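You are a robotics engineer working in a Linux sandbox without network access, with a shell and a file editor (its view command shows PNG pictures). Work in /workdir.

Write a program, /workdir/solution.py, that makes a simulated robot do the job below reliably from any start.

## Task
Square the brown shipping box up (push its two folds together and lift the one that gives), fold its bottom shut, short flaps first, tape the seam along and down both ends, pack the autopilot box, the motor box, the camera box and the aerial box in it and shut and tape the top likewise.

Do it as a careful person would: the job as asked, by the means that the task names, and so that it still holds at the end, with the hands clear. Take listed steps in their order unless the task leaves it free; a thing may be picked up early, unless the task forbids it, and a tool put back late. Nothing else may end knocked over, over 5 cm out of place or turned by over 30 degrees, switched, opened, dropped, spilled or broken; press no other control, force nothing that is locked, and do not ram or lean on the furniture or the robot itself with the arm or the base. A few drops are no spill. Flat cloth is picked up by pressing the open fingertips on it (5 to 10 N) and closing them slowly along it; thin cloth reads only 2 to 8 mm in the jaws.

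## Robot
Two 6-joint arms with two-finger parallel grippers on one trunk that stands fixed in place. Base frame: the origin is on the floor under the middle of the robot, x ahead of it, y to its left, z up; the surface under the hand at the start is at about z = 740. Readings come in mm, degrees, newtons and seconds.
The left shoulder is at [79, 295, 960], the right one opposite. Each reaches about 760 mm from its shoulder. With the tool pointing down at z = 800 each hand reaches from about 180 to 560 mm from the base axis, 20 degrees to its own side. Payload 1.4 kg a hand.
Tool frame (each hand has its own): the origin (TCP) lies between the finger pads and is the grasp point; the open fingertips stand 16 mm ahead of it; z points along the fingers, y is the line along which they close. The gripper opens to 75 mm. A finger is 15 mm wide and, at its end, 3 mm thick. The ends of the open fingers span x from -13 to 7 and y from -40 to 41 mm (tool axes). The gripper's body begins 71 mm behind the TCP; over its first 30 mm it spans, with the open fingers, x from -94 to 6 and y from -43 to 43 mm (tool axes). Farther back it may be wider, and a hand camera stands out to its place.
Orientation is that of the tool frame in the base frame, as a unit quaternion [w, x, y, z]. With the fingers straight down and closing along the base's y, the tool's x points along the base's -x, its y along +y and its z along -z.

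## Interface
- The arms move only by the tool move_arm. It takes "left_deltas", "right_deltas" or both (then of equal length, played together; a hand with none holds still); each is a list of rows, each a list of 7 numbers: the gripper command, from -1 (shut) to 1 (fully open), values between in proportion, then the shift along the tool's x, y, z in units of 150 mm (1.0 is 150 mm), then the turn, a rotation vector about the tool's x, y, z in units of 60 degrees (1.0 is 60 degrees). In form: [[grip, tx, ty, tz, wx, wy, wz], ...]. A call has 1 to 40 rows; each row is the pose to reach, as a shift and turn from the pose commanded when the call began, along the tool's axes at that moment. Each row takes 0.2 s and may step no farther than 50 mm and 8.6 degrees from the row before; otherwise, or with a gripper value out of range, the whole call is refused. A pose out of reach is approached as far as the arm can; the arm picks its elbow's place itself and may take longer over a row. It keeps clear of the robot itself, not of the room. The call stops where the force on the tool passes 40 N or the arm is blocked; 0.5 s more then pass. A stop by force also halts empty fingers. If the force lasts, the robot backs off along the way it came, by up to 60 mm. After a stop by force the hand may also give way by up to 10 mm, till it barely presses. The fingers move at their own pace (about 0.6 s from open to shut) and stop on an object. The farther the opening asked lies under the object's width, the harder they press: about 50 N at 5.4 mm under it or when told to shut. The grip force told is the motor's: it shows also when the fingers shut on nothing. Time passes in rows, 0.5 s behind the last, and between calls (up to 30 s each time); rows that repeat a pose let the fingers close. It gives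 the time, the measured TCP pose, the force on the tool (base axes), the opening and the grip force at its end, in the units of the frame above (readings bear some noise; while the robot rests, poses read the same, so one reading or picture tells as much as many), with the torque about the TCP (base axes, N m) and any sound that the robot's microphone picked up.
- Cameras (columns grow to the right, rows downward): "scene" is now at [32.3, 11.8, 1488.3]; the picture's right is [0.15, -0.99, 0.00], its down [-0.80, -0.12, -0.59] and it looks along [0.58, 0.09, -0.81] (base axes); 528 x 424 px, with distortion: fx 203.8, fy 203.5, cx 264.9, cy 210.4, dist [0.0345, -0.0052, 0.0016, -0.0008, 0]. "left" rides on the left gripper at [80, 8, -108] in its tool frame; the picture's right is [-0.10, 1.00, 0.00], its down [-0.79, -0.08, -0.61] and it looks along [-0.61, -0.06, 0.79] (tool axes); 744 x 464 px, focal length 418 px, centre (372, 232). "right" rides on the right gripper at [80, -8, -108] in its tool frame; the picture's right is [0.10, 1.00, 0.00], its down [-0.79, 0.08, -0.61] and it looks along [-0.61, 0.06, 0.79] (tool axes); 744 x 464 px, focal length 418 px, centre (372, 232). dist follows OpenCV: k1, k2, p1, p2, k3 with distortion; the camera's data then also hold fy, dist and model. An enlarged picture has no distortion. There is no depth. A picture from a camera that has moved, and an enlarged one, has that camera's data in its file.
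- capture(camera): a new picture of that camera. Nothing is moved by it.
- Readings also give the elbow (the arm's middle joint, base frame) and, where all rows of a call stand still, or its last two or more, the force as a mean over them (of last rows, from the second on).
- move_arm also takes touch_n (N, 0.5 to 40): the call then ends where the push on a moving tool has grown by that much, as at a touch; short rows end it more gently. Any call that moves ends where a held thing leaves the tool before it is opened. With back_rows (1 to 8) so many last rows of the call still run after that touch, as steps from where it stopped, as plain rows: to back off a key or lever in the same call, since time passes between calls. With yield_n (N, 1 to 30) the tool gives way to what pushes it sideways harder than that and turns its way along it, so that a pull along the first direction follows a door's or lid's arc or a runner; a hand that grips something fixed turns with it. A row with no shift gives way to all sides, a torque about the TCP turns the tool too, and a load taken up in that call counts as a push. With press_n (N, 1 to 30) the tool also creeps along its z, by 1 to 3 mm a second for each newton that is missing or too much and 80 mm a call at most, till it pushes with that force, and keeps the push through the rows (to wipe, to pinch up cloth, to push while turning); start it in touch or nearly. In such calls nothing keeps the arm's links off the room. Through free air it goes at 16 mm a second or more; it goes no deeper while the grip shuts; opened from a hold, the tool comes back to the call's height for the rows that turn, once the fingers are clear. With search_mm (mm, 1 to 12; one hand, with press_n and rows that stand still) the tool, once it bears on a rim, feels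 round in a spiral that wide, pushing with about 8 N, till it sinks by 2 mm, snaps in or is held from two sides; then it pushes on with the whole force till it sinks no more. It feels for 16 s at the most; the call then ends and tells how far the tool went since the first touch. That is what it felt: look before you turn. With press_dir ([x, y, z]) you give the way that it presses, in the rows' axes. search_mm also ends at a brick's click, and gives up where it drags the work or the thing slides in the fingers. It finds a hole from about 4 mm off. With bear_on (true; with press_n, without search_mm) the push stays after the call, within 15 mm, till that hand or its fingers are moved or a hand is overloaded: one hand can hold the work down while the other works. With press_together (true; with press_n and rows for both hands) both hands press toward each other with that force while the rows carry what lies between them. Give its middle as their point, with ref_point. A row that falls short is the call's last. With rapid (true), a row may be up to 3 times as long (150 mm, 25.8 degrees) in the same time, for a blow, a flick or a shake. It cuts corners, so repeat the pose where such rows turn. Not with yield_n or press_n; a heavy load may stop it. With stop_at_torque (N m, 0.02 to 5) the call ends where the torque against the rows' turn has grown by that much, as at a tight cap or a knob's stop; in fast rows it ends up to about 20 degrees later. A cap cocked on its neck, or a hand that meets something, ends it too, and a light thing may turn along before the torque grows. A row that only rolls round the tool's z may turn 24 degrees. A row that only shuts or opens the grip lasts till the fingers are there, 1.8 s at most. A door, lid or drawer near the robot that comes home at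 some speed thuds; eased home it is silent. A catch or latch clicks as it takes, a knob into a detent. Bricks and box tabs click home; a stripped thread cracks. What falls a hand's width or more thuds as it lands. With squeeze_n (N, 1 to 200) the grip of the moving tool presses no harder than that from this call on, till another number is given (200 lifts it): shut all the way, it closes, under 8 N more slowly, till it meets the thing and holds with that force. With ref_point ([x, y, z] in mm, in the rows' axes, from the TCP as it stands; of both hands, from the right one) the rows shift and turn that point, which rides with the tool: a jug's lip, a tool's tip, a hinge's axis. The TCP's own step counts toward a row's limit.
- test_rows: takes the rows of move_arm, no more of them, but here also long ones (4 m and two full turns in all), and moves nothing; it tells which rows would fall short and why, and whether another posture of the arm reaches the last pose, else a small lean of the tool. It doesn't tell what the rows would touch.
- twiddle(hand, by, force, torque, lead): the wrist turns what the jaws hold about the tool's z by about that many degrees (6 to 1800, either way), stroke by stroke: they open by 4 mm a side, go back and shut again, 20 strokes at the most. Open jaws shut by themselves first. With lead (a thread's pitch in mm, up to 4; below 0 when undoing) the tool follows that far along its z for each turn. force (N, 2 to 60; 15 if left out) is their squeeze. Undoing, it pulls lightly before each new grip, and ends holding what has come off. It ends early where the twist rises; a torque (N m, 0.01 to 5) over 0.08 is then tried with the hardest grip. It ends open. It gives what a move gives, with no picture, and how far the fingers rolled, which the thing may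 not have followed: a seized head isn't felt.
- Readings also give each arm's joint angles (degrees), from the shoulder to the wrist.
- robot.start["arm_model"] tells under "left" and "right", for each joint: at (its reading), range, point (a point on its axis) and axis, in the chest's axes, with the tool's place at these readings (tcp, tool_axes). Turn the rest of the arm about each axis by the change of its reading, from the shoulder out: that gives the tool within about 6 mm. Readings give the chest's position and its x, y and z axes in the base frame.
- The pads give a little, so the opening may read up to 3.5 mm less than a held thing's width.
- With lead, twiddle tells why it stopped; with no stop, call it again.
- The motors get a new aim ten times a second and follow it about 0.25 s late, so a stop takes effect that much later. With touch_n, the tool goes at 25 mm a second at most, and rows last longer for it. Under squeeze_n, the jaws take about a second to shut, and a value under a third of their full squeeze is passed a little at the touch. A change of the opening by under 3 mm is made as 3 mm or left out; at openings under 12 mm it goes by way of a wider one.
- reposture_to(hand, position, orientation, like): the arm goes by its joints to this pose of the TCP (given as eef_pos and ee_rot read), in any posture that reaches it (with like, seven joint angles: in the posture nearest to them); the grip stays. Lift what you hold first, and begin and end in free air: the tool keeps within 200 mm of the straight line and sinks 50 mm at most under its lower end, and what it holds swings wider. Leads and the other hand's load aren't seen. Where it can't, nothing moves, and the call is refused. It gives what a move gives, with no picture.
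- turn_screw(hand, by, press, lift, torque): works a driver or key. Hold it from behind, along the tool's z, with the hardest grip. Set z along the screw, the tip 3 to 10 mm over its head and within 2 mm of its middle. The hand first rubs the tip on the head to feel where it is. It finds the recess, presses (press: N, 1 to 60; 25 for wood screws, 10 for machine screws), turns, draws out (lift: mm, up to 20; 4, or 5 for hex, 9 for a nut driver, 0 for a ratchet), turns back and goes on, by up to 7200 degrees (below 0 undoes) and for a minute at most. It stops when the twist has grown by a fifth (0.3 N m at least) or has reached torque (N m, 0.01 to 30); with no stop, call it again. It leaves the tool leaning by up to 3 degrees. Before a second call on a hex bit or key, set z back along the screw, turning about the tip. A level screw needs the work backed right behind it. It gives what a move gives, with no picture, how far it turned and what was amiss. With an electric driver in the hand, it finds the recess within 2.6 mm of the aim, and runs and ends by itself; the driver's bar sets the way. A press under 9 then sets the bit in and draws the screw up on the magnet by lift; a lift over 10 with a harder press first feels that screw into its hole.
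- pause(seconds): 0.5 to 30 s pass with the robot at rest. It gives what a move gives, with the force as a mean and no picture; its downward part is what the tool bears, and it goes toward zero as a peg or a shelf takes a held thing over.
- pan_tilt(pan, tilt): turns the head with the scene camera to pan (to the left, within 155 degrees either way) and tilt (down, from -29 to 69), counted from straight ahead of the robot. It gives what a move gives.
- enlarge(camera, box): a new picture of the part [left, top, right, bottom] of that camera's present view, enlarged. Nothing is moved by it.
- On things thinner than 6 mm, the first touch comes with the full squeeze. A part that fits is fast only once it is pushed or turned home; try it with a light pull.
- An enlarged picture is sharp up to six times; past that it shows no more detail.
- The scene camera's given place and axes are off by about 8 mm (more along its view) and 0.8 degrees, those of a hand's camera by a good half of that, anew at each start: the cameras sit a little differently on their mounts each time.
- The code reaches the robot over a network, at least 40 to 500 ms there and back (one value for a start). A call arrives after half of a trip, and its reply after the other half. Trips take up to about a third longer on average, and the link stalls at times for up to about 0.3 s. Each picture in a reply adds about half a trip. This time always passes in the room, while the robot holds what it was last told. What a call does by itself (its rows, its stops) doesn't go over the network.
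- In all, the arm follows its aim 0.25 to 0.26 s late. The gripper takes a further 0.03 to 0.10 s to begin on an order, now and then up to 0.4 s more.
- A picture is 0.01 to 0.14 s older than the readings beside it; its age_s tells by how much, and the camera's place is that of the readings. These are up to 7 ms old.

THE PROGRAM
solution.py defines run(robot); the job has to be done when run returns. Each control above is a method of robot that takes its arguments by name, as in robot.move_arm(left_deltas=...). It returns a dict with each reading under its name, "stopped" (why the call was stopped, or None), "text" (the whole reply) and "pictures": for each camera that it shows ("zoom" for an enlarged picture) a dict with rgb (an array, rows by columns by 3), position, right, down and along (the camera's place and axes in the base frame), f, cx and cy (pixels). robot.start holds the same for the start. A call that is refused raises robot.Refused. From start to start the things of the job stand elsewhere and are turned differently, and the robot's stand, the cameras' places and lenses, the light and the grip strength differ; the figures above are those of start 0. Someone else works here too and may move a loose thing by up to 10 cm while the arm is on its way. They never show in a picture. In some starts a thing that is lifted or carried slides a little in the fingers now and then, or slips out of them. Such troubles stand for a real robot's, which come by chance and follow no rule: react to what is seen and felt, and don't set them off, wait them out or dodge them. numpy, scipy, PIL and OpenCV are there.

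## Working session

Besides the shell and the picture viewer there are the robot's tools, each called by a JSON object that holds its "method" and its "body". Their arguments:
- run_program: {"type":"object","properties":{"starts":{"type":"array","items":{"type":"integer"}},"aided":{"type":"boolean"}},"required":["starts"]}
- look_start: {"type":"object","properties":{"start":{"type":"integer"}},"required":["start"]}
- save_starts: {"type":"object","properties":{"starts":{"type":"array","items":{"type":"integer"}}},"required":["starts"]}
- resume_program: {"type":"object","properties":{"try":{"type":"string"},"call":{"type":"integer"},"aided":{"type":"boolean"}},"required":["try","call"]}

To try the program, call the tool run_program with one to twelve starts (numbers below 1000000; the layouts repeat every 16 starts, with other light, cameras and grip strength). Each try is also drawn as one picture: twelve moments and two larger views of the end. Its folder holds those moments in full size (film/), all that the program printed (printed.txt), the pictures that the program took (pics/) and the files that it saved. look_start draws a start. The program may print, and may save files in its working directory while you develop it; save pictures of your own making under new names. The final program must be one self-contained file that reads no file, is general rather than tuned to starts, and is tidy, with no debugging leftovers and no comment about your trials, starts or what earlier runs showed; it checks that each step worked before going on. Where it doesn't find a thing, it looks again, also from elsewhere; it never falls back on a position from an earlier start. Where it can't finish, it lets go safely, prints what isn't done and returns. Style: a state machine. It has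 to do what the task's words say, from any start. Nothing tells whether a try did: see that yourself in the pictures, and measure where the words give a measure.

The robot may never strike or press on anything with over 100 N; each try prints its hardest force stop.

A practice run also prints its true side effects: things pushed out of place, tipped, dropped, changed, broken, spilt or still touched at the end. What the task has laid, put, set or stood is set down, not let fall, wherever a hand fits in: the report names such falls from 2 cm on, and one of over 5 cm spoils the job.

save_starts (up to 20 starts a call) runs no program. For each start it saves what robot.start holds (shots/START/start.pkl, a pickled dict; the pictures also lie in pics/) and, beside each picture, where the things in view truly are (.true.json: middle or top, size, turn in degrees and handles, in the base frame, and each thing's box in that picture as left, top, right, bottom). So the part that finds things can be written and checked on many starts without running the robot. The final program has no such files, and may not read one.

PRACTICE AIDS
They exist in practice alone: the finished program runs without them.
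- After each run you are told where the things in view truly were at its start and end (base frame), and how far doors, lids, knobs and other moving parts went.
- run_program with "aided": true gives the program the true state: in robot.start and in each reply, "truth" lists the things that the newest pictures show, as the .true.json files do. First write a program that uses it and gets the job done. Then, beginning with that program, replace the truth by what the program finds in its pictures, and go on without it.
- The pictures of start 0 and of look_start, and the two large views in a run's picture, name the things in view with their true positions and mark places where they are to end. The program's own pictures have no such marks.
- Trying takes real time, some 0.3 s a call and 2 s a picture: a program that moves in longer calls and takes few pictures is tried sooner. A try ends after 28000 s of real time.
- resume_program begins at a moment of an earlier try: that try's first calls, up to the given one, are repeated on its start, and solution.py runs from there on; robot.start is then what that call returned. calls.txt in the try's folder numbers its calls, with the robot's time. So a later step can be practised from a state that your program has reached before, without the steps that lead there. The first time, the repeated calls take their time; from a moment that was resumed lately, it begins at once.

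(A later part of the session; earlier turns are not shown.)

```bash
cd /workdir && cat src/c_job.py
```

```text
# ---------------------------------------------------------------- the job

HEAD = -12, 57
WORKSPACE = corners((200, 760), (-760, 480), (TABLE,))
PARKED = {LEFT: vec(-62, -10, 110, 70, 90, 0), RIGHT: vec(-85, -10, 110, 70, 90, 0)}
ASIDE = {LEFT: vec(-25, -8, 104, 66, 90, 0), RIGHT: vec(-25, -8, 104, 66, 90, 0)}
# Where the fingertips are shown to the scene camera (x, y, z), and how (heading, tilt, roll).
SHOWN = ((420, 110, 970, -90, 40, -90), (420, 200, 830, -90, 40, -90), (330, 400, 900, -30, 60, -90),
         (510, 110, 830, -60, 60, -90), (330, 110, 900, -60, 75, -90), (420, 300, 970, -30, 90, 0),
         (330, 110, 970, -90, 60, 0), (510, 110, 900, -90, 60, 0))
STANDING = Place(418, -25, -90)
SURE, LIKELY = 0.7, 0.58
GENTLE, FIRM, PINNING = 16, 200, 7.0
GUN_REST = Place(460, -480, 55).moved(*-HANDLE[:2])
# The jaws in the axes of the gun: as it is taken for taping, as it then hangs in them, and as it can be carried.
TAKEN, HUNG = lean(0, 12) @ rz(180), lean(0, 17) @ rz(180)
CARRYING = lean(0, 25), lean(0, 31), lean(0, 37), TAKEN
# The roller's push, how far the upright gun gives way to it, and the length of tape that one rip unwinds.
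ROLLING, GIVE, RIP = 8.5, 10.0, 18.6
RIM = {'bottom': WALL + FLAP, 'top': WALL + CARD}
# Where each small box goes (along and across the big one), how the tool tilts and leans, and where along it it is held.
PACKING = {'autopilot': (-54, 40, -10, 17, 33), 'motor': (-20, -42, -1, -16, 13),
           'camera': (64, -44, 22, -17, -20), 'aerial': (58, 46, 19, 15, -20)}


def crease(angle):
    """The moment (N mm) that holds a short flap at an angle."""
    return np.interp(angle, [0, 22, 60, 95, 160], [50, 140, 210, 220, 240])


class Stretch:
    """A way of the roller over a face of the box, counted from the middle of its top, and the gun's pitch along it."""

    def __init__(self, start, ahead, inward, length, pitches):
        self.start, self.ahead, self.inward = vec(*start), vec(*ahead), vec(*inward)
        self.length, self.pitches = length, pitches

    def spot(self, along, off=0.0):
        pitch = np.interp(along, (self.length / 2, self.length), self.pitches)
        return self.start + along * self.ahead - off * self.inward, pitch


BRINK = Stretch((85, -55, 12), (-1, 0, 0), -UP, 10, (85, 85))
FAR_WALL = Stretch((125.5, 0, -46), UP, (-1, 0, 0), 38, (85, 85))
SEAM = Stretch((103, 0, 12), (-1, 0, 0), -UP, 215, (85, 30))
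NEAR_WALL = Stretch((-116, 0, -13), -UP, (1, 0, 0), 33, (32, 36))


class Grasp:
    """How the jaws sit on a small box, in that box's axes."""

    def __init__(self, item, turn, tilt, side=0.0, along=0.0):
        self.R = lean(turn, tilt, side)
        self.width = item.form[1]
        self.point = rz(turn) @ (along, 0, max(item.form[2] - 10.0, 22.0))
        self.wide = gap(self.width + 32)

    def aim(self, place, grip):
        return Aim(place.at(*self.point), place.R @ self.R, grip)

    def holds(self, hand):
        return self.width - 10 < hand.width < self.width + 5

    def bulk(self, item):
        radius = item.form[2] / 2
        spots = corners(*((radius - size / 2, size / 2 - radius) for size in item.form[:2]), (radius,))
        return np.c_[(spots - self.point) @ self.R, np.full(len(spots), radius + 3)]


class Job:
    """The state machine: each state does one step, checks it, and names the next state."""

    def __init__(self, robot):
        self.rig = Rig(robot)
        self.left, self.right = self.hands = self.rig.hands
        self.eye = Eye(robot, self.hands)
        self.box = Thing('shipping box', 'brown', tube, (2.0, FLAP), 360)
        self.gun = Thing('tape gun', 'orange', gun, (), 360)
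        self.loose = [Thing(name, colour, cuboid, size, 90 if size[0] == size[1] else 180)
                      for name, (colour, size) in ITEMS.items()]
        self.end, self.stretch, self.whole = 'bottom', None, False
        self.roller = self.pin = None
        self.drift = self.steer = self.yielded = self.rolled = self.ripped_at = self.rips = 0
        self.decoys = self.ground = self.station = self.packing = self.taping = self.gun_home = None
        self.held = self.grasp = self.gun_jaws = None

    # ------------------------------------------------------------ moving about and looking

    def blocks(self, *but):
        things = [t for t in [self.box, self.gun] + self.loose if t.place and t not in but and t is not self.held]
        return [thing.block() for thing in things]

    def travel(self, aims, *but):
        self.rig.travel(aims, self.blocks(*but))

    @staticmethod
    def choose(options, moves):
        """The first option whose moves (aims by hand) are well within reach, else the one that is most nearly so."""
        return max(options, key=lambda option: min(4, *(h.leeway(aim) for aims in moves(option) for h, aim in aims.items())))

    def withdraw(self, hands, postures):
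        self.travel({h: h.posed(postures[h.side]) for h in hands})
        for h in hands:
            self.rig.resync(h)

    def stand_aside(self, *hands):
        self.withdraw(hands or self.hands, ASIDE)

    def park(self, *hands):
        self.withdraw(hands or self.hands, PARKED)

    def look_for(self, thing, points, margin):
        """A picture in which the tape gun and other things whose colours would mislead are blanked out."""
        view = self.eye.look(points, margin)
        if self.gun.place and self.gun is not thing and self.gun is not self.held:
            view.hide(self.gun.solids(), 10)
        if self.decoys and thing in (self.box, self.gun):
            view.hide(self.decoys, 3)
        return view

    def glance(self, thing, loose=(), lead=-1.0, least=SURE):
        """Looks for a thing round its last place, and notes a place that suits it well, and better by `lead`."""
        last = thing.place
        view = self.look_for(thing, np.concatenate(thing.solids()), 115)
        fit = view.find(thing, [last], loose)
        if fit[0] < 0.8 or not fit[1].near(last, 20, 12):
            other = view.find(thing, self.seeds(thing, view), loose)
            fit = other if other[0] > fit[0] + 0.06 else fit
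        found = fit[0] >= max(least, view.agreement(view.votes(thing.colour, view.scale(last.p)), thing.solids()) + lead)
        if found:
            self.note(thing, *fit[1:])
        return found

    @staticmethod
    def seeds(thing, view):
        """Places from which to fit a thing: on each patch of its colour, turned every way."""
        middle = np.concatenate(thing.solids(Place(0, 0, 0))).mean(axis=0)
        spots = view.blobs(thing.colour, middle[2], 8000 if thing.colour == 'brown' else 150)[:3]
        return [Place(*spot[:2], yaw).moved(*-middle[:2]) for spot in spots for yaw in range(0, thing.period, 45)]

    @staticmethod
    def note(thing, place, form):
        last = thing.place or place
        if thing.shape is tube and form[1] == FLAP:
            if abs(wrap(place.yaw - last.yaw)) > 90:
                place, form = place.moved(0, 0, 180), (180 - form[0], FLAP)
            if form[0] > 135:
                place, form = place.moved(WIDTH * cos(form[0]), 0), (180 - form[0], FLAP)
        thing.place, thing.form = Place(place.x, place.y, last.yaw + wrap(place.yaw - last.yaw, thing.period)), form

    def search(self, thing, view, loose=()):
        """Looks for a thing in a picture of the whole table, and then closely."""
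        seeds = self.seeds(thing, view)
        for least, seed in product((SURE, LIKELY), seeds[::thing.period // 45]):
            near = [s for s in seeds if s.near(seed, 250 if thing is self.box else 120, 360)]
            self.note(thing, *view.find(thing, near, loose)[1:])
            if self.glance(thing, loose, least=least):
                return True
        return False

    def locate(self, thing, loose=()):
        """Finds a thing anew: near its last place, else all over the table with the arms out of the way."""
        if not (thing.place and self.glance(thing, loose)):
            self.park()
            if not self.search(thing, self.look_for(thing, WORKSPACE, 0), loose):
                raise Trouble('the %s is not to be seen' % thing.name)
        return thing.place

    def find_box(self, loose=()):
        self.stand_aside()
        return self.locate(self.box, loose)

    def recognise(self, *outlines):
        """Gives the shipping box that of these outlines (shape, form) which suits it best, and finds its place."""
        self.stand_aside()
        view, fits = self.look_for(self.box, np.concatenate(self.box.solids()), 150), []
        for shape, form in outlines:
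            box = Thing(self.box.name, 'brown', shape, form, 360 if shape is tube else 180)
            box.place = self.box.place
            seeds = [seed for seed in self.seeds(box, view) if abs(wrap(seed.yaw - box.place.yaw)) < 50]
            fits.append((view.find(box, seeds + [box.place]), box))
        log('   outlines', [round(f[0][0], 2) for f in fits])
        fit, self.box = max(fits, key=lambda pair: pair[0][0] - (abs(wrap(pair[0][1].yaw - pair[1].place.yaw, 180)) > 45) / 5)
        self.note(self.box, *fit[1:])
        self.locate(self.box, (8, 0) if self.box.shape is tube else ())

    def approach(self, thing, aims):
        """Takes hands next to a thing, and makes sure that it has not been moved meanwhile."""
        self.travel(aims)
        was = thing.place
        if self.glance(thing, lead=0.1) and not thing.place.near(was, 18, 8):
            raise Moved('the %s has been moved' % thing.name)
        thing.place = was

    def sight(self, item):
        """Where a small box lies, going by the camera of the left hand over it as well."""
        agreement, place, _ = self.eye.from_hand(self.left).find(item, [item.place])
        if agreement < 0.6 or not place.near(item.place, 24, 14):
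            raise Moved('the %s box is no longer where it was' % item.name)
        return item.place.toward(place, 0.6)

    def sight_held(self, item, grasp):
        """How far the small box in the left hand is off its aim, as the scene camera sees it."""
        aim = self.left.aim
        solid = aim.p + (item.solids(Place(0, 0, 0))[0] - UP * TABLE - grasp.point) @ grasp.R @ aim.R.T
        middle = Place(*solid.mean(axis=0)[:2], 0)
        held = Thing(item.name, item.colour, lambda place: [solid + place.p - middle.p])
        agreement, place, _ = self.look_for(item, solid, 70).find(held, [middle])
        log('   held', round(agreement, 2), place.p - middle.p, DEV['truth'].get(item.name + ' box', {}).get('centre', 0) - solid.mean(axis=0))
        return (place.p - middle.p) * (agreement > 0.6 and place.near(middle, 35, 360))

    def on_table(self, place, length, width):
        """The share of a rectangle that lies on bare table, or on things that will have gone."""
        spots = corners(np.linspace(-length / 2, length / 2, 9), np.linspace(-width / 2, width / 2, 9), (0,))
        cells = np.int32((place.all(spots)[:, :2] + (0, 1000)) / 5)
        return self.ground[tuple(np.clip(cells, 0, np.array(self.ground.shape) - 1).T)].mean()

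    # ------------------------------------------------------------ getting ready

    def calibrate(self):
        """Shows the fingertips to the scene camera, to learn the errors of its place and of the arms' joints."""
        self.eye.turn(*HEAD)
        sightings = []
        unknown = [Block(Place(0, 0, 0), [corners((x, 900), (-900, 900), (TABLE, TABLE + z))]) for x, z in ((150, 62), (575, 230))]
        for x, y, z, heading, tilt, roll in SHOWN:
            self.rig.travel({h: point_aim(vec(x, y * h.side - 40, z), lean(heading * h.side, tilt) @ rz(roll * h.side))
                             for h in self.hands}, unknown)
            for h in self.hands:
                view = self.eye.look(h.point(), 130)
                pixel = view.fingertip(h)
                if pixel is not None:
                    sightings.append((view, h, h.q, pixel))
        self.eye.calibrate(sightings)
        return 'survey'

    def survey(self):
        """Finds every thing and the free table, and chooses where to work."""
        self.park()
        self.locate(self.gun)
        view = self.look_for(self.box, WORKSPACE, 0)
        for thing in [self.box] + self.loose:
            if not self.search(thing, view):
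                self.locate(thing)
        self.tell_ends()
        self.gun_home = self.gun.place
        cells = grid(range(0, 1000, 5), range(-1000, 1000, 5), TABLE)
        ground = view.sample(view.any('beige'), cells) > 0.5
        things = cv2.dilate(view.cover([s for t in [self.box] + self.loose for s in t.solids()]), np.ones((9, 9), np.uint8))
        self.ground = cv2.medianBlur((ground | (view.sample(things, cells) > 0.5)).astype(np.uint8), 5)
        self.decoys = view.patches(view.any('brown', 'orange') & ~view.hidden & (things == 0))
        x = max((458, 468, 448), key=lambda x: round(self.on_table(Place(x, -125, -90), 400, 284), 2))
        self.station = Place(x, -50, -90)
        self.taping = {'bottom': Place(min(x, 460), -50, -34), 'top': Place(min(x, 460), -115, -36)}
        self.packing = max(Place(390, 15, -90), Place(398, 22, -90), key=lambda place: self.on_table(place, 227, 157))
        return 'clear'

    def tell_ends(self):
        """The slots between the flat box's upper flaps lie nearer to its left fold, which tells its ends apart."""
        view = self.eye.look(self.box.solids()[0], 20)

        def darkness(place):
            light = view.sample(view.light, place.all(grid(range(15, 66), np.r_[-112:-65, 65:112], 7)))
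            return np.mean(np.median(light, axis=0) - light.min(axis=0))

        self.box.place = max(self.box.place, self.box.place.moved(WIDTH, 0, 180), key=darkness)

    # ------------------------------------------------------------ carrying the small boxes

    def lane(self):
        """The room that the shipping box and the hands round it will need."""
        steps = [self.box.place.moved(75, 0).toward(self.station.moved(75, 0), s).moved(-75, 0) for s in np.linspace(0, 1, 7)]
        work = Block(Place(0, 0, 0), [corners((150, 600), (-330, 150), (TABLE, TABLE + 250))])
        return [work] + [self.box.block(place) for place in steps]

    def packing_block(self):
        return Block(self.packing, carton(self.packing, RIM['top']))

    def fits(self, item, grasp, place, blocks):
        """Whether the left hand can come down on a small box at a place, and go up again."""
        down = grasp.aim(place, grasp.wide)
        aims = down, down.shifted(UP * 50)
        return (self.left.leeway(*aims) > 2.5 and (down.p + down.R @ LENS)[2] > TABLE + 34
                and all(np.all(self.left.room(aim, blocks)[1:] > 2) for aim in aims))

    def grasps(self, item, place, blocks):
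        """The grasps that the left hand can take on a small box, the straightest first."""
        options = product(range(0, 360, item.period), (0, 15, -15, 30, 42, 50), (0, 8, -8, 16, -16))
        for option in sorted(options, key=lambda o: abs(o[1]) / 5 + abs(o[2])):
            if self.fits(item, Grasp(item, *option), place, blocks):
                yield Grasp(item, *option)

    def packing_grasp(self, item, place, blocks):
        _, _, tilt, _, along = PACKING[item.name]
        grasps = [Grasp(item, turn, tilt, 0, along) for turn in range(0, 360, item.period)]
        return next((g for g in grasps if self.fits(item, g, place, blocks + [self.packing_block()])), None)

    def spots(self, item, keep_off):
        """Free places for a small box, with room for the fingers; first those from which it can be packed at once."""
        def outline(thing, place, finger_room):
            sizes = thing.form[0] + finger_room * 0.7, thing.form[1] + finger_room * 2
            return place.all(corners(*(np.linspace(-size / 2, size / 2, 6) for size in sizes), (1,)))

        others, second = [t for t in self.loose if t is not item], []
        blocks, margins = [t.block() for t in others], [Block(t.place, [outline(t, t.place, 33)]) for t in others]
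        places = [Place(x, y, yaw) for x in range(280, 640, 10) for y in range(200, 420, 15) for yaw in (-90, 0)]
        for place in sorted(places, key=lambda p: p.x + abs(p.y - 265) / 2 + (p.yaw + 90) / 6):
            bare, wide = outline(item, place, 0), outline(item, place, 33)
            if (all(block.distance(bare).min() > 20 for block in keep_off) and all(m.distance(bare).min() > 0 for m in margins)
                    and all(block.distance(wide).min() > 0 for block in blocks)
                    and self.on_table(place, item.form[0] + 36, item.form[1] + 36) == 1):
                if self.packing_grasp(item, place, blocks):
                    yield place
                else:
                    second.append(place)
        yield from (place for place in second[::5] if next(self.grasps(item, place, blocks + [self.packing_block()]), None))

    def shift(self, item, keep_off):
        """Carries a small box to a free place. Tells whether there was a way."""
        blocks, spots = self.blocks(item), self.spots(item, keep_off)
        places = []
        for count in (6, 400):
            places += [spot.moved(0, 0, turn) for spot in islice(spots, count) for turn in range(0, 360, item.period)]
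            for grasp, place in product(islice(self.grasps(item, item.place, blocks), 6), places):
                if self.fits(item, grasp, place, blocks):
                    self.pick(item, grasp)
                    self.put(item, grasp, place)
                    return True
        return False

    def fetch(self, item):
        """Drags a small box under a fingertip to where it can be grasped. Tells whether there was a way."""
        h, rig, blocks, top = self.left, self.rig, self.blocks(item), item.form[2]

        def tip(place, share, z, press=0.0, pull=0.0):
            point = place.at(0, 0, top + z) + way * share - 6 * unit(way)
            return point_aim(point, lean(h.azimuth(point), tilt) @ rz(roll), SHUT, pull * unit(way) - UP * press)

        for length, turn in product((70, 110), (0, 25, -25, 50, -50, 90, -90, 135, -135, 180)):
            way = rz(h.azimuth(item.place.p) + turn) @ (-length, 0, 0)
            path = [Place(*(item.place.p + way * share)[:2], item.place.yaw) for share in (0.25, 0.5, 0.75, 1)]
            outlines = np.concatenate([item.solids(place)[0] for place in path])
            if (all(block.distance(outlines).min() > 6 for block in blocks) and self.on_table(path[-1], 110, 110) > 0.9
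                    and next(self.grasps(item, path[-1], blocks), None)):
                for tilt, roll in product((10, 25, 40, 50, 58), (0, -90)):
                    aims = [tip(item.place, share, z) for share in (0, 1) for z in (0, 40)]
                    if h.leeway(*aims) > 4 and all(np.all(h.room(aim, blocks) > 8) for aim in aims):
                        self.travel({h: aims[1]})
                        rig.settle(h, tries=1)
                        place = self.sight(item)
                        rig.do({h: tip(place, 0, 14)}, Leg({h: tip(place, 0, -4, 1.5)}, step=5))
                        level = h.point()[2] - TABLE - top
                        rig.do({h: tip(place, 0, level, 4)}, Leg({h: tip(place, 1, level, 4, 1.5)}, step=12),
                               Leg({h: tip(place, 1, level)}, rows=2), {h: tip(place, 1, 40)})
                        item.place = path[-1]
                        return True
        return False

    def pick(self, item, grasp):
        h, rig = self.left, self.rig
        self.travel({h: grasp.aim(item.place, grasp.wide).shifted(UP * 50)})
        rig.settle(h, tries=1)
        down = grasp.aim(self.sight(item), grasp.wide)
        rig.do({h: down.shifted(UP * 36)}, Leg({h: down}, step=12))
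        rig.settle(h, tries=2)
        if h.error()[2] < 9:
            rig.do(Leg({h: Aim(grip=SHUT)}, rows=6), squeeze_n=GENTLE)
        if not grasp.holds(h):
            rig.do(Leg({h: Aim(grip=1.0)}, rows=3), {h: down.shifted(UP * 50, 1.0)}, squeeze_n=FIRM)
            raise Trouble('the %s box was missed' % item.name)
        self.held, self.grasp = item, grasp
        h.bear(1.2, bulk=grasp.bulk(item))
        rig.do(Leg({h: down.shifted(UP * 50, SHUT)}, step=20))

    def put(self, item, grasp, place):
        h, rig = self.left, self.rig
        down = grasp.aim(place, SHUT)
        self.travel({h: down.shifted(UP * 50)})
        rig.do(Leg({h: down.shifted(UP * 10)}, step=16), Leg({h: down.shifted(-UP * 2)}, step=6))
        h.bear()
        item.place, self.held = place, None
        rig.do(Leg({h: Aim(grip=gap(grasp.width + 24))}, rows=3), Leg({h: Aim(down.p + UP * 50)}, step=25), squeeze_n=FIRM)

    def clear(self):
        """Takes the small boxes that are in the way to the left of the table."""
        lane = self.lane()
        self.park(self.left)
        for item in self.loose:
            self.locate(item)
        in_way = [item for item in self.loose
                  if min(block.distance(item.solids()[0]).min() for block in lane) < 12
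                  or not next(self.grasps(item, item.place, [self.packing_block()]), None)]
        if not in_way:
            return 'drag'
        in_way.sort(key=lambda item: -item.place.y)
        if not (any(self.shift(item, lane) for item in in_way) or any(self.fetch(item) for item in in_way)):
            raise Trouble('the %s box cannot be moved out of the way' % in_way[0].name)
        return 'clear'

    # ------------------------------------------------------------ squaring the box up

    def drag(self):
        """Slides the flat box to the station under the fingertips, stroke by stroke."""
        place = self.find_box()
        if place.near(self.station, 11, 3):
            return 'square'
        start, goal = place.moved(75, 0), self.station.moved(75, 0)
        end = start.toward(goal, min(1.0, 48 / max(abs(wrap(goal.yaw - start.yaw)), 1)))
        holds = self.drag_holds(start, end)
        if not holds:
            end = Place(*start.toward(goal, 0.7).p[:2], start.yaw)
            holds = self.drag_holds(start, end, alone=True)
        if not holds:
            raise Trouble('the flat box is out of reach')

        def tips(share, height, press=0.0, pull=0.0):
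            aims = {}
            for h, (spot, tilt) in holds.items():
                tip, way = start.toward(end, share).at(*spot, height), end.at(*spot, 0) - start.at(*spot, 0)
                push = pull * way / max(np.linalg.norm(way), 12) - UP * press
                aims[h] = point_aim(tip, lean(h.azimuth(tip), tilt), SHUT, push)
            return aims

        self.approach(self.box, tips(0, 45))
        self.rig.do(tips(0, 22), Leg(tips(0, 7), step=5), Leg(tips(0, 7, 5), rows=3),
                    *(Leg(tips(share, 7, 5, 3), step=16) for share in (0.15, 0.4, 0.7, 1)), Leg(tips(1, 7, 5, 3), rows=2),
                    Leg(tips(1, 7, 5), rows=1), Leg(tips(1, 10), rows=2), tips(1, 50))
        self.box.place = end.moved(-75, 0)
        return 'drag'

    def drag_holds(self, start, end, alone=False):
        """Where on the flat box, and how tilted, the fingers are to press."""
        def holds(h, spots):
            for spot in spots:
                tips = [place.at(*spot, z) for place in (start, end) for z in (7, 50)]
                tilts = [t for t in (5, 15, 25, 35, 43) if h.leeway(*(point_aim(p, lean(h.azimuth(p), t)) for p in tips)) > 4]
                if tilts:
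                    yield spot, tilts[0], vec(tips[0][1], tips[2][1])

        if alone:
            options = [{h: hold[:2]} for h in self.hands for hold in holds(h, [(0, 0), (40, 0), (-40, 0)])]
            return min(options, key=lambda o: sum(tilt + abs(spot[0]) for spot, tilt in o.values()), default=None)
        spots = list(product((-140, -80, 0, 80, 140), (-90, 0, 90)))
        pairs = [(a, b) for a, b in product(holds(self.left, spots), holds(self.right, spots)) if min(a[2] - b[2]) > 150]
        best = min(pairs, key=lambda p: p[0][1] + p[1][1] + np.linalg.norm(np.add(p[0][0], p[1][0])) / 4, default=None)
        return best and {self.left: best[0][:2], self.right: best[1][:2]}

    def raising(self, place, shear, force, across_box=0.0):
        """The right fingertip's aim as it pushes the lying box's right wall up to an angle."""
        along, across = vec(cos(shear), 0, sin(shear)), vec(-sin(shear), 0, cos(shear))
        if shear <= 90:
            tip, push = WIDTH * along + (4, 0, -np.interp(shear, [10, 90], [4, 18])), vec(-force, 0, 0)
        else:
            tip, push = 130 * along - 4 * across, force * across
        R = place.R @ ry(np.interp(shear, [30, 100], [-3, 10])) @ rz(90) @ DOWN
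        return point_aim(place.at(*tip + (113, across_box, 0)), R, SHUT, place.R @ push)

    def square(self):
        """Pushes the flat box's two folds together and lifts the right one, till its walls stand."""
        left, right, rig = self.left, self.right, self.rig
        place = self.box.place.moved(0, -4)
        tool = {left: place.R @ ry(-33) @ rz(90) @ DOWN, right: place.R @ ry(-3) @ rz(90) @ DOWN}
        level = {left: 0.0, right: 0.0}

        def tip(h, u, z, push=(0, 0, 0)):
            return point_aim(place.at(u, 0, z + level[h]), tool[h], SHUT, place.R @ push)

        def squeeze(force, z):
            return Leg({left: tip(left, -113, 0, (0.7 * force, 0, -6 - 0.3 * force)),
                        right: tip(right, 263, z, (-force, 0, 0))}, step=12)

        def arc(shear, force):
            return Leg({left: tip(left, -113, 0, (0.7 * force, 0, -min(6, 2 + force) - 0.3 * force)),
                        right: self.raising(place, shear, force)}, step=15)

        self.approach(self.box, {left: tip(left, -127, 40), right: tip(right, 284, 40)})
        rig.do({left: tip(left, -127, 14), right: tip(right, 284, 14)})
        rig.settle(left, right)
        rig.do(Leg({left: tip(left, -127, -3, (0, 0, -6)), right: tip(right, 284, -3, (0, 0, -5))}, step=4))
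        level.update({h: np.clip(h.point()[2] - TABLE, -10, 10) for h in self.hands})
        place = place.moved(place.local(left.point())[0] + 113, 0)
        rig.do({right: tip(right, 296, 6)}, Leg({right: tip(right, 263, 4, (-2, 0, 0))}, step=8), squeeze(4, 3), squeeze(8, 2))
        flat = np.linalg.norm(left.point() - right.point())
        rig.do(squeeze(12, 16))
        for lift in (16, 24):
            rig.do(squeeze(26, lift), Leg(squeeze(26, lift + 3).aims, rows=2))
            rig.do(arc(14, 16), arc(22, 12), arc(35, 8))
            log('   span', flat - np.linalg.norm(left.point() - right.point()))
            if np.linalg.norm(left.point() - right.point()) < flat - 10:
                rig.do(arc(55, 5), arc(75, 3), arc(90, 2), arc(98, 2))
                rig.wait(3)
                rig.do(arc(75, 0), arc(55, 0), arc(35, 0))
                break
            rig.do(arc(20, 8), squeeze(8, 5))
        rig.do(Leg({h: h.aim.shifted(0) for h in self.hands}, rows=2),
               {left: tip(left, -140, 60), right: right.aim.shifted(place.R @ (30, 0, 20))})
        self.box.place, self.box.form = place.moved(0, 4), (45.0, FLAP)
        return 'check_square'

    def check_square(self):
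        self.recognise(*((tube, (shear, FLAP)) for shear in (2.0, 25.0, 45.0, 70.0, 90.0)))
        shear = self.box.form[0]
        if shear < 14:
            self.box.form = (2.0, FLAP)
            return 'drag'
        return 'overbend' if shear < 84 else 'stand'

    def overbend(self):
        """Pins the box by a flap and bends its walls far over, so that they spring back to square."""
        left, right, rig = self.left, self.right, self.rig
        place, shear = self.box.place, self.box.form[0]
        tool = lean(place.yaw + 75, 47) @ rz(78)

        def pin(v, z, force=0.0):
            return {left: point_aim(place.at(5, v, z), tool, SHUT, -UP * force)}

        def push(angle, force, step):
            return Leg({right: self.raising(place, angle, force, -25)}, step=step)

        self.approach(self.box, {**pin(-140, 50), right: push(shear, 0, 0).aims[right].shifted(place.R @ (28, 0, 0))})
        rig.do(pin(-105, 18))
        rig.settle(left, right)
        rig.do(Leg(pin(-105, -4, 2), step=5))
        level = left.point()[2] - TABLE
        rig.do(pin(-105, level, 9))
        for _ in range(2 if shear < 70 else 1):
            rig.do(*(push(angle, 2, 15) for angle in np.linspace(shear, 130, 5)), push(140, 6, 10))
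            rig.wait(4)
            snap()
            rig.do(*(push(angle, 0, 22) for angle in (120, 100, 75)))
            shear = 80
        rig.do(Leg(pin(-105, level + 3), rows=2), pin(-115, 24),
               {**pin(-150, 50), right: right.aim.shifted(place.R @ (25, 0, 15))})
        self.box.form = (88.0, FLAP)
        return 'check_square'
```

```bash
cd /workdir && cat src/d_job.py
```

```text
    # ------------------------------------------------------------ turning the box over

    def stand(self):
        """Pinches both near short flaps of the lying box and turns it a quarter over, so that they point up."""
        rig, foot, skew = self.rig, WALL / 2 + self.box.form[1], 58 * cos(self.box.form[0])
        lying = self.box.place.moved(0, max(0.0, 445 - self.box.place.x))

        def pinch(angle, pitch, grip=SHUT, lift=0.0):
            place = lying.moved(skew, 0).toward(STANDING, angle / 90)
            turn = rz(place.yaw + 90) @ ry(angle)
            middle = place.at(0, 0, foot * sin(angle) + 77 * cos(angle) + lift)
            return {h: Aim(middle + turn @ (-108, 111 * h.side, -13), turn @ lean(0, 90 - pitch), grip) for h in self.hands}

        def entering(v, inward, heading, pitch, up=0.0):
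            return {h: point_aim(lying.at(skew - h.side * (111 - inward), v, 57 + up),
                                 lean(lying.yaw + 90 - heading * h.side, 90 - pitch), gap(50), at=TIP - (0, 25 * h.side, 0))
                    for h in self.hands}

        self.approach(self.box, entering(-139, -45, 45, 38, 25))
        rig.do(entering(-139, -10, 45, 35))
        rig.settle(*self.hands)
        rig.do(Leg(entering(-139, 17, 45, 35), step=20), Leg(entering(-120, 22, 32, 30), step=15),
               Leg(entering(-110, 24, 20, 27), step=15), Leg(pinch(0, 27, gap(50)), step=12))
        rig.settle(*self.hands, tries=1)
        rig.do(Leg(pinch(0, 27), rows=4))
        if not all(1.0 < h.width < 9 for h in self.hands):
            raise Trouble('a short flap was missed')
        half = self.choose((45, 42, 39, 36), lambda angle: [pinch(angle, 27, lift=3)])
        pitch = self.choose((-12, -15, -18, -21), lambda pitch: [pinch(90, pitch, lift=9), pinch(half, pitch, lift=3)])
        rig.do(*(pinch(angle, 27, lift=3) for angle in (15, 30, half)))
        for h in self.hands:
            rig.do(Leg({h: pinch(half, 27, gap(14), 3)[h]}, rows=3), {h: pinch(half, pitch, gap(14), 3)[h]})
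            rig.settle(h, tries=1)
            rig.do(Leg({h: Aim(grip=SHUT)}, rows=3))
        rig.do(*(pinch(angle, pitch, lift=9) for angle in (60, 75, 90)))
        rig.settle(*self.hands, tries=1)
        rig.do(Leg(pinch(90, pitch, lift=-1), step=5), Leg(pinch(90, pitch, gap(30), -1), rows=3),
               {h: aim.back(50) for h, aim in pinch(90, pitch, gap(30)).items()})
        return 'check_stand'

    def check_stand(self):
        """Tells whether the box stands or still lies."""
        self.recognise((carton, (RIM['bottom'], 0.0, 0.0, 0.0)), (tube, self.box.form))
        return 'check_square' if self.box.shape is tube else 'short_flaps'

    def turn(self):
        """Turns the shut box between two fingertips till both hands reach its end walls."""
        start = self.find_box()
        if abs(start.yaw + 90) < 37:
            return 'turn_over'
        goal = Place(start.x, start.y, max(start.yaw - 45, -63))

        def tips(share, off, up=0.0):
            place = start.toward(goal, share)
            return {self.left: point_aim(place.at(45, 81 + off, 152 + up), lean(place.yaw, 60, -14)),
                    self.right: point_aim(place.at(-80, -81 - off, 152 + up), lean(place.yaw + 90, 40))}

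        self.approach(self.box, tips(0, 24, 50))
        self.rig.do(tips(0, 20), *(Leg(tips(share, 0), step=12) for share in (0, 0.3, 0.6, 1)), tips(1, 0),
                    tips(1, 20), tips(1, 24, 50))
        self.box.place = goal
        return 'turn'

    def turn_over(self):
        """Lifts the shut box by two fingertips, lets it swing round them, and rolls it on till it stands open end up."""
        back, height, ahead = (36, 74, 0) if self.box.shape is tube else (23, 89, 23)
        rig, start, end = self.rig, self.box.place.moved(0, -back), self.packing.moved(0, ahead)
        edge = Place(336, self.packing.y, -90)

        def pins(place, z, pitch, force=PINNING, wide=0.0):
            aims = {}
            for h in self.hands:
                inward, skew = place.R[:, 0] * h.side, h.side * np.clip(-90 - place.yaw, -35, 35) / 1.9
                R = place.R @ rx(pitch + skew) @ ry(-33 * h.side) @ rz(90 + 15 * h.side) @ DOWN
                aims[h] = point_aim(place.at(0, 0, z) - inward * (113 + wide), R, SHUT, (inward + UP * 0.06) * force, CORNER)
            return Leg(aims, step=10 if force else 25)

        self.approach(self.box, pins(start, 150, 38, 0, 28).aims)
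        rig.do(pins(start, height, 38, 0, 18))
        rig.settle(*self.hands)
        rig.do(Leg(pins(start, height, 38, 0).aims, step=10), Leg(pins(start, height, 38).aims, rows=3))
        if abs(np.linalg.norm(self.left.point(CORNER) - self.right.point(CORNER)) - 226) > 28:
            raise Trouble('the fingertips do not hold the box')
        rig.do(pins(start, height + 26, 38), pins(start.toward(edge.moved(0, 20), 0.2), 150, 25), pins(edge.moved(0, 20), 155, 3))
        snap('hang')
        rig.do(*(pins(edge.moved(0, 132 * sin(angle)), 132 * cos(angle), 3 - angle / 8) for angle in (10, 22, 34, 45)))
        snap('roll')
        rig.do(pins(end, height + 2, 0), pins(end, height + 2, 0), Leg(pins(end, height + 2, 0, 0).aims, rows=2),
               Leg(pins(end, height + 8, 0, 0, 35).aims, step=15))
        self.box.place = self.packing
        return 'check_over'

    def check_over(self):
        """The box has been turned over if its shady inside shows. Else it shows its tape, or it lies on a wall."""
        upright = RIM['top'], 0.0, 0.0, 0.0
        self.recognise((carton, (RIM['bottom'], 90.0, 90.0, 90.0)))
        if self.tape_seen() > 0.5:
            return 'turn'
        view = self.look_for(self.box, self.box.solids()[0], 40)
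        light = np.median(view.sample(view.light, self.box.place.all(grid(range(-80, 81, 8), range(15, 61, 5), RIM['bottom']))))
        log('   inside', light)
        if light > -0.55:
            self.recognise((carton, upright), (tube, (90.0, CARD)))
        if self.box.shape is tube:
            return 'turn_over'
        self.end, self.box.form = 'top', upright
        return 'pack'

    def on_flap(self, place, side, angle, spot, tilt, grip, press=0.0):
        """The left jaws across a long flap that is turned in by an angle, at a spot along it and off its hinge."""
        turn = place.R @ rx(side * angle)
        point = place.at(0, 75 * side, self.box.form[0] - 0.5) + turn @ (spot[0], 0, spot[1])
        return Aim(point, turn @ lean(0, tilt), grip, -UP * press)

    def slide(self, goal, side=-1, bend=0.0):
        """Slides and turns the standing box by a long flap, or bends that flap while bearing down on it."""
        h, rig, start = self.left, self.rig, self.box.place

        def pinch(tilt, share, grip, up=0.0):
            angle, press = self.box.form[2] + bend * share, 8 * bool(bend and share and grip == SHUT)
            return {h: self.on_flap(start.toward(goal, share), side, angle, (-30, 56 + up), tilt, grip, press)}

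        tilt = self.choose((40, 46, 52, 58, 34), lambda tilt: [pinch(tilt, s, SHUT, up) for s in (0, 1) for up in (0, 72)])
        pinch = partial(pinch, tilt)
        self.approach(self.box, pinch(0, gap(50), 62))
        rig.do(Leg(pinch(0, gap(50)), step=20))
        rig.settle(h, tries=2)
        rig.do(Leg(pinch(0, SHUT), rows=4), *(Leg(pinch(share, SHUT, 2), step=15) for share in (0.3, 0.6, 1)), pinch(1, SHUT))
        rig.settle(h, tries=2)
        rig.do(Leg(pinch(1, gap(46)), rows=3), pinch(1, gap(46), 72))
        self.box.place = goal

    def spread(self):
        """Bends the long flaps out a little: one that leans in is in the way of the short flaps."""
        for side in (-1, 1):
            self.slide(self.find_box(), side, -20)
        return 'short_flaps'

    def swivel(self):
        """Brings the box to where both hands can work along its seam."""
        if self.box.form[2] > 80:
            return 'hold'
        if self.find_box().near(self.taping[self.end], 16, 6):
            return 'long_flaps'
        self.slide(self.taping[self.end])
        return 'swivel'

    # ------------------------------------------------------------ folding the flaps

    def short_flaps(self):
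        """Pushes both short flaps in at once, far enough that they stay down."""
        rig, place, rim = self.rig, self.find_box((0, 15, 0, 0)), self.box.form[0]
        most, home = (152, STANDING) if self.end == 'bottom' else (145, self.packing)
        if not place.near(home, 42, 14):
            self.slide(home)
            return 'short_flaps'

        def push(angle, share=1.0, off=3.0, radius=59.0):
            aims = {}
            for h in self.hands:
                inward = place.R[:, 0] * h.side
                along, across = inward * sin(angle) + UP * cos(angle), inward * cos(angle) - UP * sin(angle)
                tip = place.at(0, 23, rim - 4) - inward * 108 + along * radius - across * off
                R = lean(bearing(inward), np.interp(angle, [0, 90, 135, 160], [50, 33, 20, 14]), 15 * h.side)
                aims[h] = point_aim(tip, R, SHUT, across * share * crease(angle) / radius)
            return aims

        self.approach(self.box, push(0, 0, 50, 62))
        rig.do(push(0, 0, 18))
        rig.settle(*self.hands)
        for angle in (0, 18, 36, 54, 72, 92, 112, 133, most):
            rig.do(Leg(push(angle), step=12))
            following = all(np.linalg.norm(h.error()) < 23 for h in self.hands)
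            if not following:
                break
            for h in self.hands:
                h.correct(0.4, 2.5)
        else:
            rig.wait(4)
        snap()
        for h in self.hands:
            h.bias = np.zeros(6)
        rig.do(*(push(a, share) for a, share in ((120, 0.5), (90, 0), (50, 0)) if a < angle), push(15, 0, 20, 85))
        self.box.form = (rim, 0.6 * angle, 0.0, 0.0)
        return 'ready_gun' if following else 'spread'

    def long_flaps(self):
        """Pinches each long flap at its near end and creases it, bearing down so that the box does not tip."""
        h, rig = self.left, self.rig

        def tilted(tilt, angle, grip, back=0.0, press=0.0):
            aim = self.on_flap(self.box.place, side, angle, (-104, 51), tilt, grip, press)
            return {h: aim.back(back) if back else aim}

        for index, side, tilts in ((2, -1, range(72, 53, -2)), (3, 1, range(80, 57, -2))):
            rest = self.box.form[index]
            if rest > 38:
                continue
            ends = (rest, SHUT, 46), (42, SHUT, 46), (74, SHUT)
            pinch = partial(tilted, self.choose(tilts, lambda tilt: [tilted(tilt, *end) for end in ends]))
            self.approach(self.box, pinch(rest, gap(48), 46))
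            rig.do(Leg(pinch(rest, gap(48)), step=20))
            rig.settle(h, tries=2)
            rig.do(Leg(pinch(rest, SHUT), rows=4))
            if not 1.0 < h.width < 9:
                raise Trouble('a long flap was missed')
            self.box.reform(index, 22.0)
            rig.do(*(pinch(angle, SHUT, press=8) for angle in np.linspace(rest, 74, 4)))
            rig.wait(4)
            snap()
            creased = h.width > 1.0 and h.error()[2] < 28
            rig.do(pinch(42, SHUT, press=6), Leg(pinch(42, SHUT), rows=2), Leg(pinch(42, gap(19)), rows=3), pinch(42, gap(19), 46))
            if not creased:
                raise Trouble('a long flap was not creased')
            self.box.reform(index, 42.0)
        return 'hold'

    def hold(self):
        """Presses both long flaps shut under the spread fingers of the left hand."""
        h, rig, place, rim = self.left, self.rig, self.find_box(), self.box.form[0]
        if self.box.form[2] > 80 and self.tape_seen() < 0.25:
            self.box.form = (rim, 90.0, 50.0, 50.0)
            place = self.find_box()

        def press(z, opening, force):
            return {h: point_aim(place.at(-56, 0, rim + 1.5 + z), lean(place.yaw, 40), gap(opening), -UP * force)}

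        self.approach(self.box, press(90, 75, 0))
        rig.do(press(55, 75, 0))
        rig.settle(h)
        rig.do(Leg(press(38, 75, 5), step=10), Leg(press(24, 58, 12), step=7), Leg(press(3, 46, 18), step=7),
               Leg(press(3, 46, 18), rows=3))
        if abs(h.error()[2]) > 14:
            raise Trouble('the long flaps do not shut')
        self.box.form = (rim, 90.0, 90.0, 90.0)
        self.glance(self.box)
        return 'tape'

    # ------------------------------------------------------------ the tape gun

    @staticmethod
    def gun_aim(place, jaws, grip):
        return Aim(place.at(*HANDLE + UP * GUN_MIDDLE), place.R @ jaws, grip)

    def take_gun(self, jaws):
        h, rig = self.right, self.rig
        down = self.gun_aim(self.gun.place, jaws, gap(60))
        self.approach(self.gun, {h: down.back(60)})
        rig.settle(h)
        rig.do(Leg({h: down}, step=18))
        rig.settle(h, tries=2)
        if h.error()[2] < 9:
            rig.do(Leg({h: Aim(grip=SHUT)}, rows=4))
        if not 16 < h.width < 28:
            rig.do(Leg({h: Aim(grip=gap(60))}, rows=3), {h: down.back(60)})
            raise Trouble('the tape gun was missed')
        parts = vec([*ROLL, 50], [*ROLLER, 20], [105, -30, 0, 30], [-140, -17, 0, 20], [-95, -17, 0, 20])
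        h.bear(5.5, vec(55, 17, 0) @ jaws, np.c_[(parts[:, :3] - HANDLE) @ jaws, parts[:, 3]])
        self.held, self.gun_jaws = self.gun, jaws
        rig.do(Leg({h: down.shifted(UP * 40, SHUT)}, rows=3))

    def leave_gun(self, place):
        h, rig = self.right, self.rig
        down = self.gun_aim(place, self.gun_jaws, SHUT)
        self.travel({h: down.shifted(UP * 40)})
        rig.settle(h, tries=1)
        rig.do(Leg({h: down}, step=8))
        h.bear()
        self.gun.place, self.held = place, None
        rig.do(Leg({h: down}, rows=2), Leg({h: Aim(grip=gap(60))}, rows=3), {h: down.back(70, gap(60))})
        self.stand_aside(h)

    def move_gun(self, goal):
        """Carries the gun to a place or, if it lies out of the hand's grasp, drags it nearer by its roll."""
        h, rig, place = self.right, self.rig, self.gun.place

        def leeway(jaws):
            return h.leeway(*(self.gun_aim(p, jaws, SHUT).shifted(UP * z) for p in (place, goal) for z in (0, 46)))

        def tip(tilt, share, z, press=0.0):
            point = place.at(*ROLL + UP * (2 * GUN_MIDDLE + z)) + way * share
            return {h: point_aim(point, lean(h.azimuth(point), tilt), SHUT, press * (0.55 * unit(way) - UP))}

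        jaws = max(CARRYING, key=lambda jaws: min(leeway(jaws), 8))
        if leeway(jaws) > -3:
            self.take_gun(jaws)
            self.leave_gun(goal)
            return
        way = goal.at(*ROLL) - place.at(*ROLL)
        way = way * min(1.0, 130 / np.linalg.norm(way))
        tip = partial(tip, self.choose(range(10, 65, 6), lambda tilt: [tip(tilt, s, z) for s in (0, 1) for z in (0, 40)]))
        self.approach(self.gun, tip(0, 40))
        rig.do(tip(0, 16), Leg(tip(0, -6, 2), step=5), Leg(tip(1, -6, 9), step=10), Leg(tip(1, -6), rows=2), tip(1, 40))

    def gun_at(self, place, mm, deg):
        self.park(self.right)
        return self.locate(self.gun).near(place, mm, deg)

    def ready_gun(self):
        """Lays the gun so that it can be taken for taping."""
        if self.gun_at(GUN_REST, 40, 14):
            return 'swivel'
        self.move_gun(GUN_REST)
        return 'ready_gun'

    def stow_gun(self):
        if self.gun_at(self.gun_home, 25, 12):
            return 'finish'
        self.move_gun(self.gun_home)
        return 'stow_gun'

    # ------------------------------------------------------------ taping

    def roller_aim(self, spot, pitch, push=(0, 0, 0)):
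        """The gun's roller at a spot, counted from the middle of the box's top, the gun pitched down by an angle."""
        place = self.box.place
        point = place.at(*spot + vec(0, self.drift + self.steer, self.box.form[0] + 1.5))
        aim = point_aim(point, place.R @ ry(pitch) @ rx(90) @ HUNG, SHUT, place.R @ push, self.roller)
        return {self.right: aim, **self.pinning(push[0])}

    def pinning(self, against=0.0):
        """The aim of the left fingertip, if it pins the box against a push of the roller."""
        return {self.left: self.pin.shifted(0, push=self.box.place.R @ (-0.55 * against, 0, -11))} if self.pin else {}

    def eased(self, h):
        return Leg({**self.pinning(), h: h.aim.shifted(0)}, rows=2)

    def lateness(self, stretch):
        """How much later than thought the roller meets the box. That tells how the gun sits in the hand."""
        h, inward = self.right, self.box.place.R @ stretch.inward
        late = h.error() @ inward
        self.roller, self.yielded = self.roller - h.R.T @ inward * late, self.yielded + late
        if abs(self.yielded) > 45:
            raise Trouble('the roller does not find the box')
        return late

    def progress(self, stretch):
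        spot = self.box.place.local(self.right.point(self.roller)) - UP * (self.box.form[0] + 1.5)
        return (spot - stretch.start) @ stretch.ahead

    def press_roller(self, stretch, along, *before, force=ROLLING):
        """Presses the roller on a spot of a stretch, and tells whether the tape was heard to take."""
        if not self.rig.go(*before, self.roller_aim(*stretch.spot(along), force * stretch.inward)):
            raise Trouble('the tape gun is held up')
        self.rolled = along
        return 'rip' in self.rig.heard

    def set_roller(self, stretch, along):
        """Lifts the roller and presses it on again."""
        h, self.steer = self.right, 0.0
        lifted = h.aim.shifted(-14 * self.box.place.R @ stretch.inward)
        return self.press_roller(stretch, along, self.eased(h), {h: lifted}, Leg(self.roller_aim(*stretch.spot(along, 14)), rows=2),
                                 Leg(self.roller_aim(*stretch.spot(along)), step=8))

    def land(self, stretch):
        """Sets the roller on the start of a stretch, feeling where the box is while the push grows."""
        self.stretch, self.rips, self.ripped_at, self.steer, self.yielded = stretch, 0, -2.0, 0.0, 0.0
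        self.rig.do(self.eased(self.right), self.roller_aim(*stretch.spot(0, 22)))
        self.rig.settle(self.right, tries=2)
        for force in (3, 5.5, ROLLING, ROLLING, ROLLING):
            touch = [Leg(self.roller_aim(*stretch.spot(0)), step=8)] if force == 3 else []
            self.rips += self.press_roller(stretch, 0, *touch, force=force)
            if abs(self.lateness(stretch)) < 4 and force == ROLLING:
                return

    def seek(self, stretch, along):
        """Sets the roller down beside its line till the tape takes, and then nearer to the middle of the tape's bed."""
        first = self.drift
        for k, drift in enumerate((0, 8, 16, -8, 24, -16, 32, -24, 40)[0 if self.rips else 1:]):
            self.drift, spot = first + drift, min(along + k, stretch.length - 3)
            if self.set_roller(stretch, spot):
                self.drift += 11 * np.sign(drift)
                self.rips, self.ripped_at = self.rips + 1 + (drift and self.set_roller(stretch, spot)), spot - 2
                return
            if self.right.error() @ self.box.place.R @ stretch.inward > 14:
                break
        self.drift = first
        raise Trouble('the tape does not take')

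    def roll(self, stretch, rips):
        """Rolls on along a stretch till so many rips of the unwinding tape have been heard on it, or its last one."""
        while self.rips < rips and self.ripped_at < stretch.length - RIP:
            due = min(self.ripped_at + RIP + 8, stretch.length + 5)
            if not self.rips or self.progress(stretch) > due:
                self.seek(stretch, due - 2 if self.rips else 0)
            elif self.rolled > self.progress(stretch) + 38:
                raise Trouble('the roller is stuck')
            else:
                if self.press_roller(stretch, self.rolled + 5):
                    self.rips, self.ripped_at = self.rips + 1, self.progress(stretch)
                error = self.right.error() @ self.box.place.R
                if error @ stretch.inward > 12:
                    return
                self.steer = np.clip(self.steer - 0.3 * (self.steer + error[1]), -12, 12)
                self.lateness(stretch)

    def tape(self):
        """Takes the gun, feels with it for the top of the box, and tapes up the far wall."""
        self.take_gun(TAKEN)
        self.roller, self.drift = (ROLLER - HANDLE) @ HUNG, -5.0
        self.travel(self.roller_aim(*BRINK.spot(0, 45)))
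        self.land(BRINK)
        self.rig.do(self.eased(self.right), self.roller_aim(*BRINK.spot(0, 26)), self.roller_aim((152, 0, 30), 85))
        self.rig.snaps = 0
        self.land(FAR_WALL)
        self.drift += 7 * bool(self.rips)
        self.roll(FAR_WALL, 3)
        self.roller = self.roller + GIVE * self.right.R.T @ self.box.place.R @ FAR_WALL.inward
        self.rig.do(self.eased(self.right), self.roller_aim((138, 0, -4), 85), self.roller_aim((132, 0, 34), 85))
        return 'tape_seam'

    def tape_seam(self):
        """Tapes along the seam; the left hand lets go once the tape holds the flaps."""
        left, place = self.left, self.box.place
        self.land(SEAM)
        self.roll(SEAM, 5)
        self.rig.do(self.eased(left), {left: left.aim.shifted(place.R @ (-45, 25, 25))},
                    {left: left.aim.shifted(place.R @ (-125, 135, 75), SHUT)})
        self.stand_aside(left)
        self.roll(SEAM, 12)
        return 'tape_end'

    def tape_end(self):
        """Pins the box, tapes down the near wall, and tips the gun till its blade cuts the tape."""
        left, right, rig, place = self.left, self.right, self.rig, self.box.place
        pin = point_aim(place.at(-30, 38, self.box.form[0] + 1.5), lean(place.yaw - 68, 55) @ rz(-45))
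        rig.do(self.eased(right), {right: right.aim.shifted(place.R @ (-10, 0, 16))}, self.roller_aim((-148, 0, 26), 32),
               self.roller_aim(*NEAR_WALL.spot(0, 32)))
        self.travel({left: pin.shifted(UP * 30)})
        rig.settle(left, tries=1)
        self.pin = pin
        rig.do(Leg({left: pin}, step=10), self.pinning())
        self.land(NEAR_WALL)
        self.roll(NEAR_WALL, 3)
        snap('near')
        self.whole, spot = not rig.snaps, NEAR_WALL.spot(self.progress(NEAR_WALL) + 3)[0]
        for pitch in (45, 52, 58):
            if not rig.snaps:
                rig.do(self.roller_aim(spot, pitch, (4, 0, 0)))
        rig.do(self.eased(right), self.roller_aim(spot + (-32, 0, 5), 42))
        self.pin = None
        rig.do(Leg({left: pin}, rows=3), {left: pin.shifted(UP * 30)})
        self.stand_aside(left)
        rig.do(self.roller_aim((-152, 0, 45), 50))
        self.stretch = None
        return 'check_tape'

    def check_tape(self):
        """Puts the gun down. The tape must show all along the seam, and not have snapped before it was cut."""
        if self.held:
            self.leave_gun(GUN_REST)
        self.find_box()
        if not self.whole or self.tape_seen() < 0.95:
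            return 'ready_gun'
        return 'turn' if self.end == 'bottom' else 'stow_gun'

    def tape_seen(self):
        """The share of the seam that shows the tape's colour."""
        view = self.look_for(self.box, self.box.solids()[0], 40)
        spots = grid(range(-100, 101, 4), range(-10, 11, 4), self.box.form[0] + CARD)
        shares = view.sample(view.any('orange'), self.box.place.all(spots)).mean(axis=1)
        log('   taped', ''.join(str(int(s * 9)) for s in shares))
        return np.mean(shares > 0.4)

    # ------------------------------------------------------------ packing

    def pack(self):
        """Puts the next small box in."""
        if not self.loose:
            return 'short_flaps'
        h, rig, item = self.left, self.rig, self.loose[0]
        self.park(h)
        place = self.locate(self.box)
        if not place.near(self.packing, 24, 7):
            self.slide(self.packing)
            return 'pack'
        grasp = self.packing_grasp(item, self.locate(item), self.blocks(item))
        if not grasp:
            if not (self.shift(item, [self.box.block()]) or self.fetch(item)):
                raise Trouble('the %s box cannot be reached' % item.name)
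            return 'pack'
        self.pick(item, grasp)
        u, v, tilt, side, along = PACKING[item.name]

        def over(share, up):
            turn = place.R @ rx(side * share)
            middle = place.at(u - 8 * np.sign(u) * (1 - share), v * share, 2 * CARD + up + item.form[1] / 2 * abs(sin(side * share)))
            return Aim(middle - shift + turn @ (along, 0, grasp.point[2]), turn @ lean(0, max(tilt, (up - 140) / 3)), SHUT)

        shift = np.zeros(3)
        self.approach(self.box, {h: over(0.3, 195)})
        rig.settle(h)
        shift = self.sight_held(item, grasp)
        way = [over(0.3, 188), over(0.45, 125), over(1, 58)]
        try:
            rig.do(*(Leg({h: aim}, step=18) for aim in way))
            rig.settle(h, tries=1)
            rig.do(Leg({h: over(1, 14)}, step=12), Leg({h: over(1, -3)}, step=6))
            snap('in', ['left'])
            if not grasp.holds(h) or h.error()[2] > 18:
                raise Trouble('the %s box does not get to the floor' % item.name)
        except Trouble:
            self.relax()
            rig.go(*(Leg({h: aim}, step=15) for aim in way[::-1] if aim.p[2] > h.aim.p[2] or aim is way[0]))
            raise
        h.bear()
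        self.held, wide = None, gap(grasp.width + 9)
        self.loose.remove(item)
        rig.do(Leg({h: Aim(grip=wide)}, rows=3), Leg({h: over(1, 42).shifted(0, wide)}, step=12),
               Leg({h: over(0.4, 110).shifted(0, gap(20))}, step=20), {h: over(0.3, 190).shifted(0, gap(20))}, squeeze_n=FIRM)
        snap('out', ['left'])
        log('   items', {k[:3]: (np.round(place.local(vec(*t['centre']))), round(wrap(t['yaw'] - place.yaw, 180))) for k, t in DEV['truth'].items() if k.endswith(' box') and abs(t['centre'][1]) < 150})
        return 'pack'

    def finish(self):
        """Takes the hands clear, and makes sure that the tape still holds."""
        self.park()
        self.locate(self.box)
        return None if self.tape_seen() > 0.9 else 'ready_gun'
```

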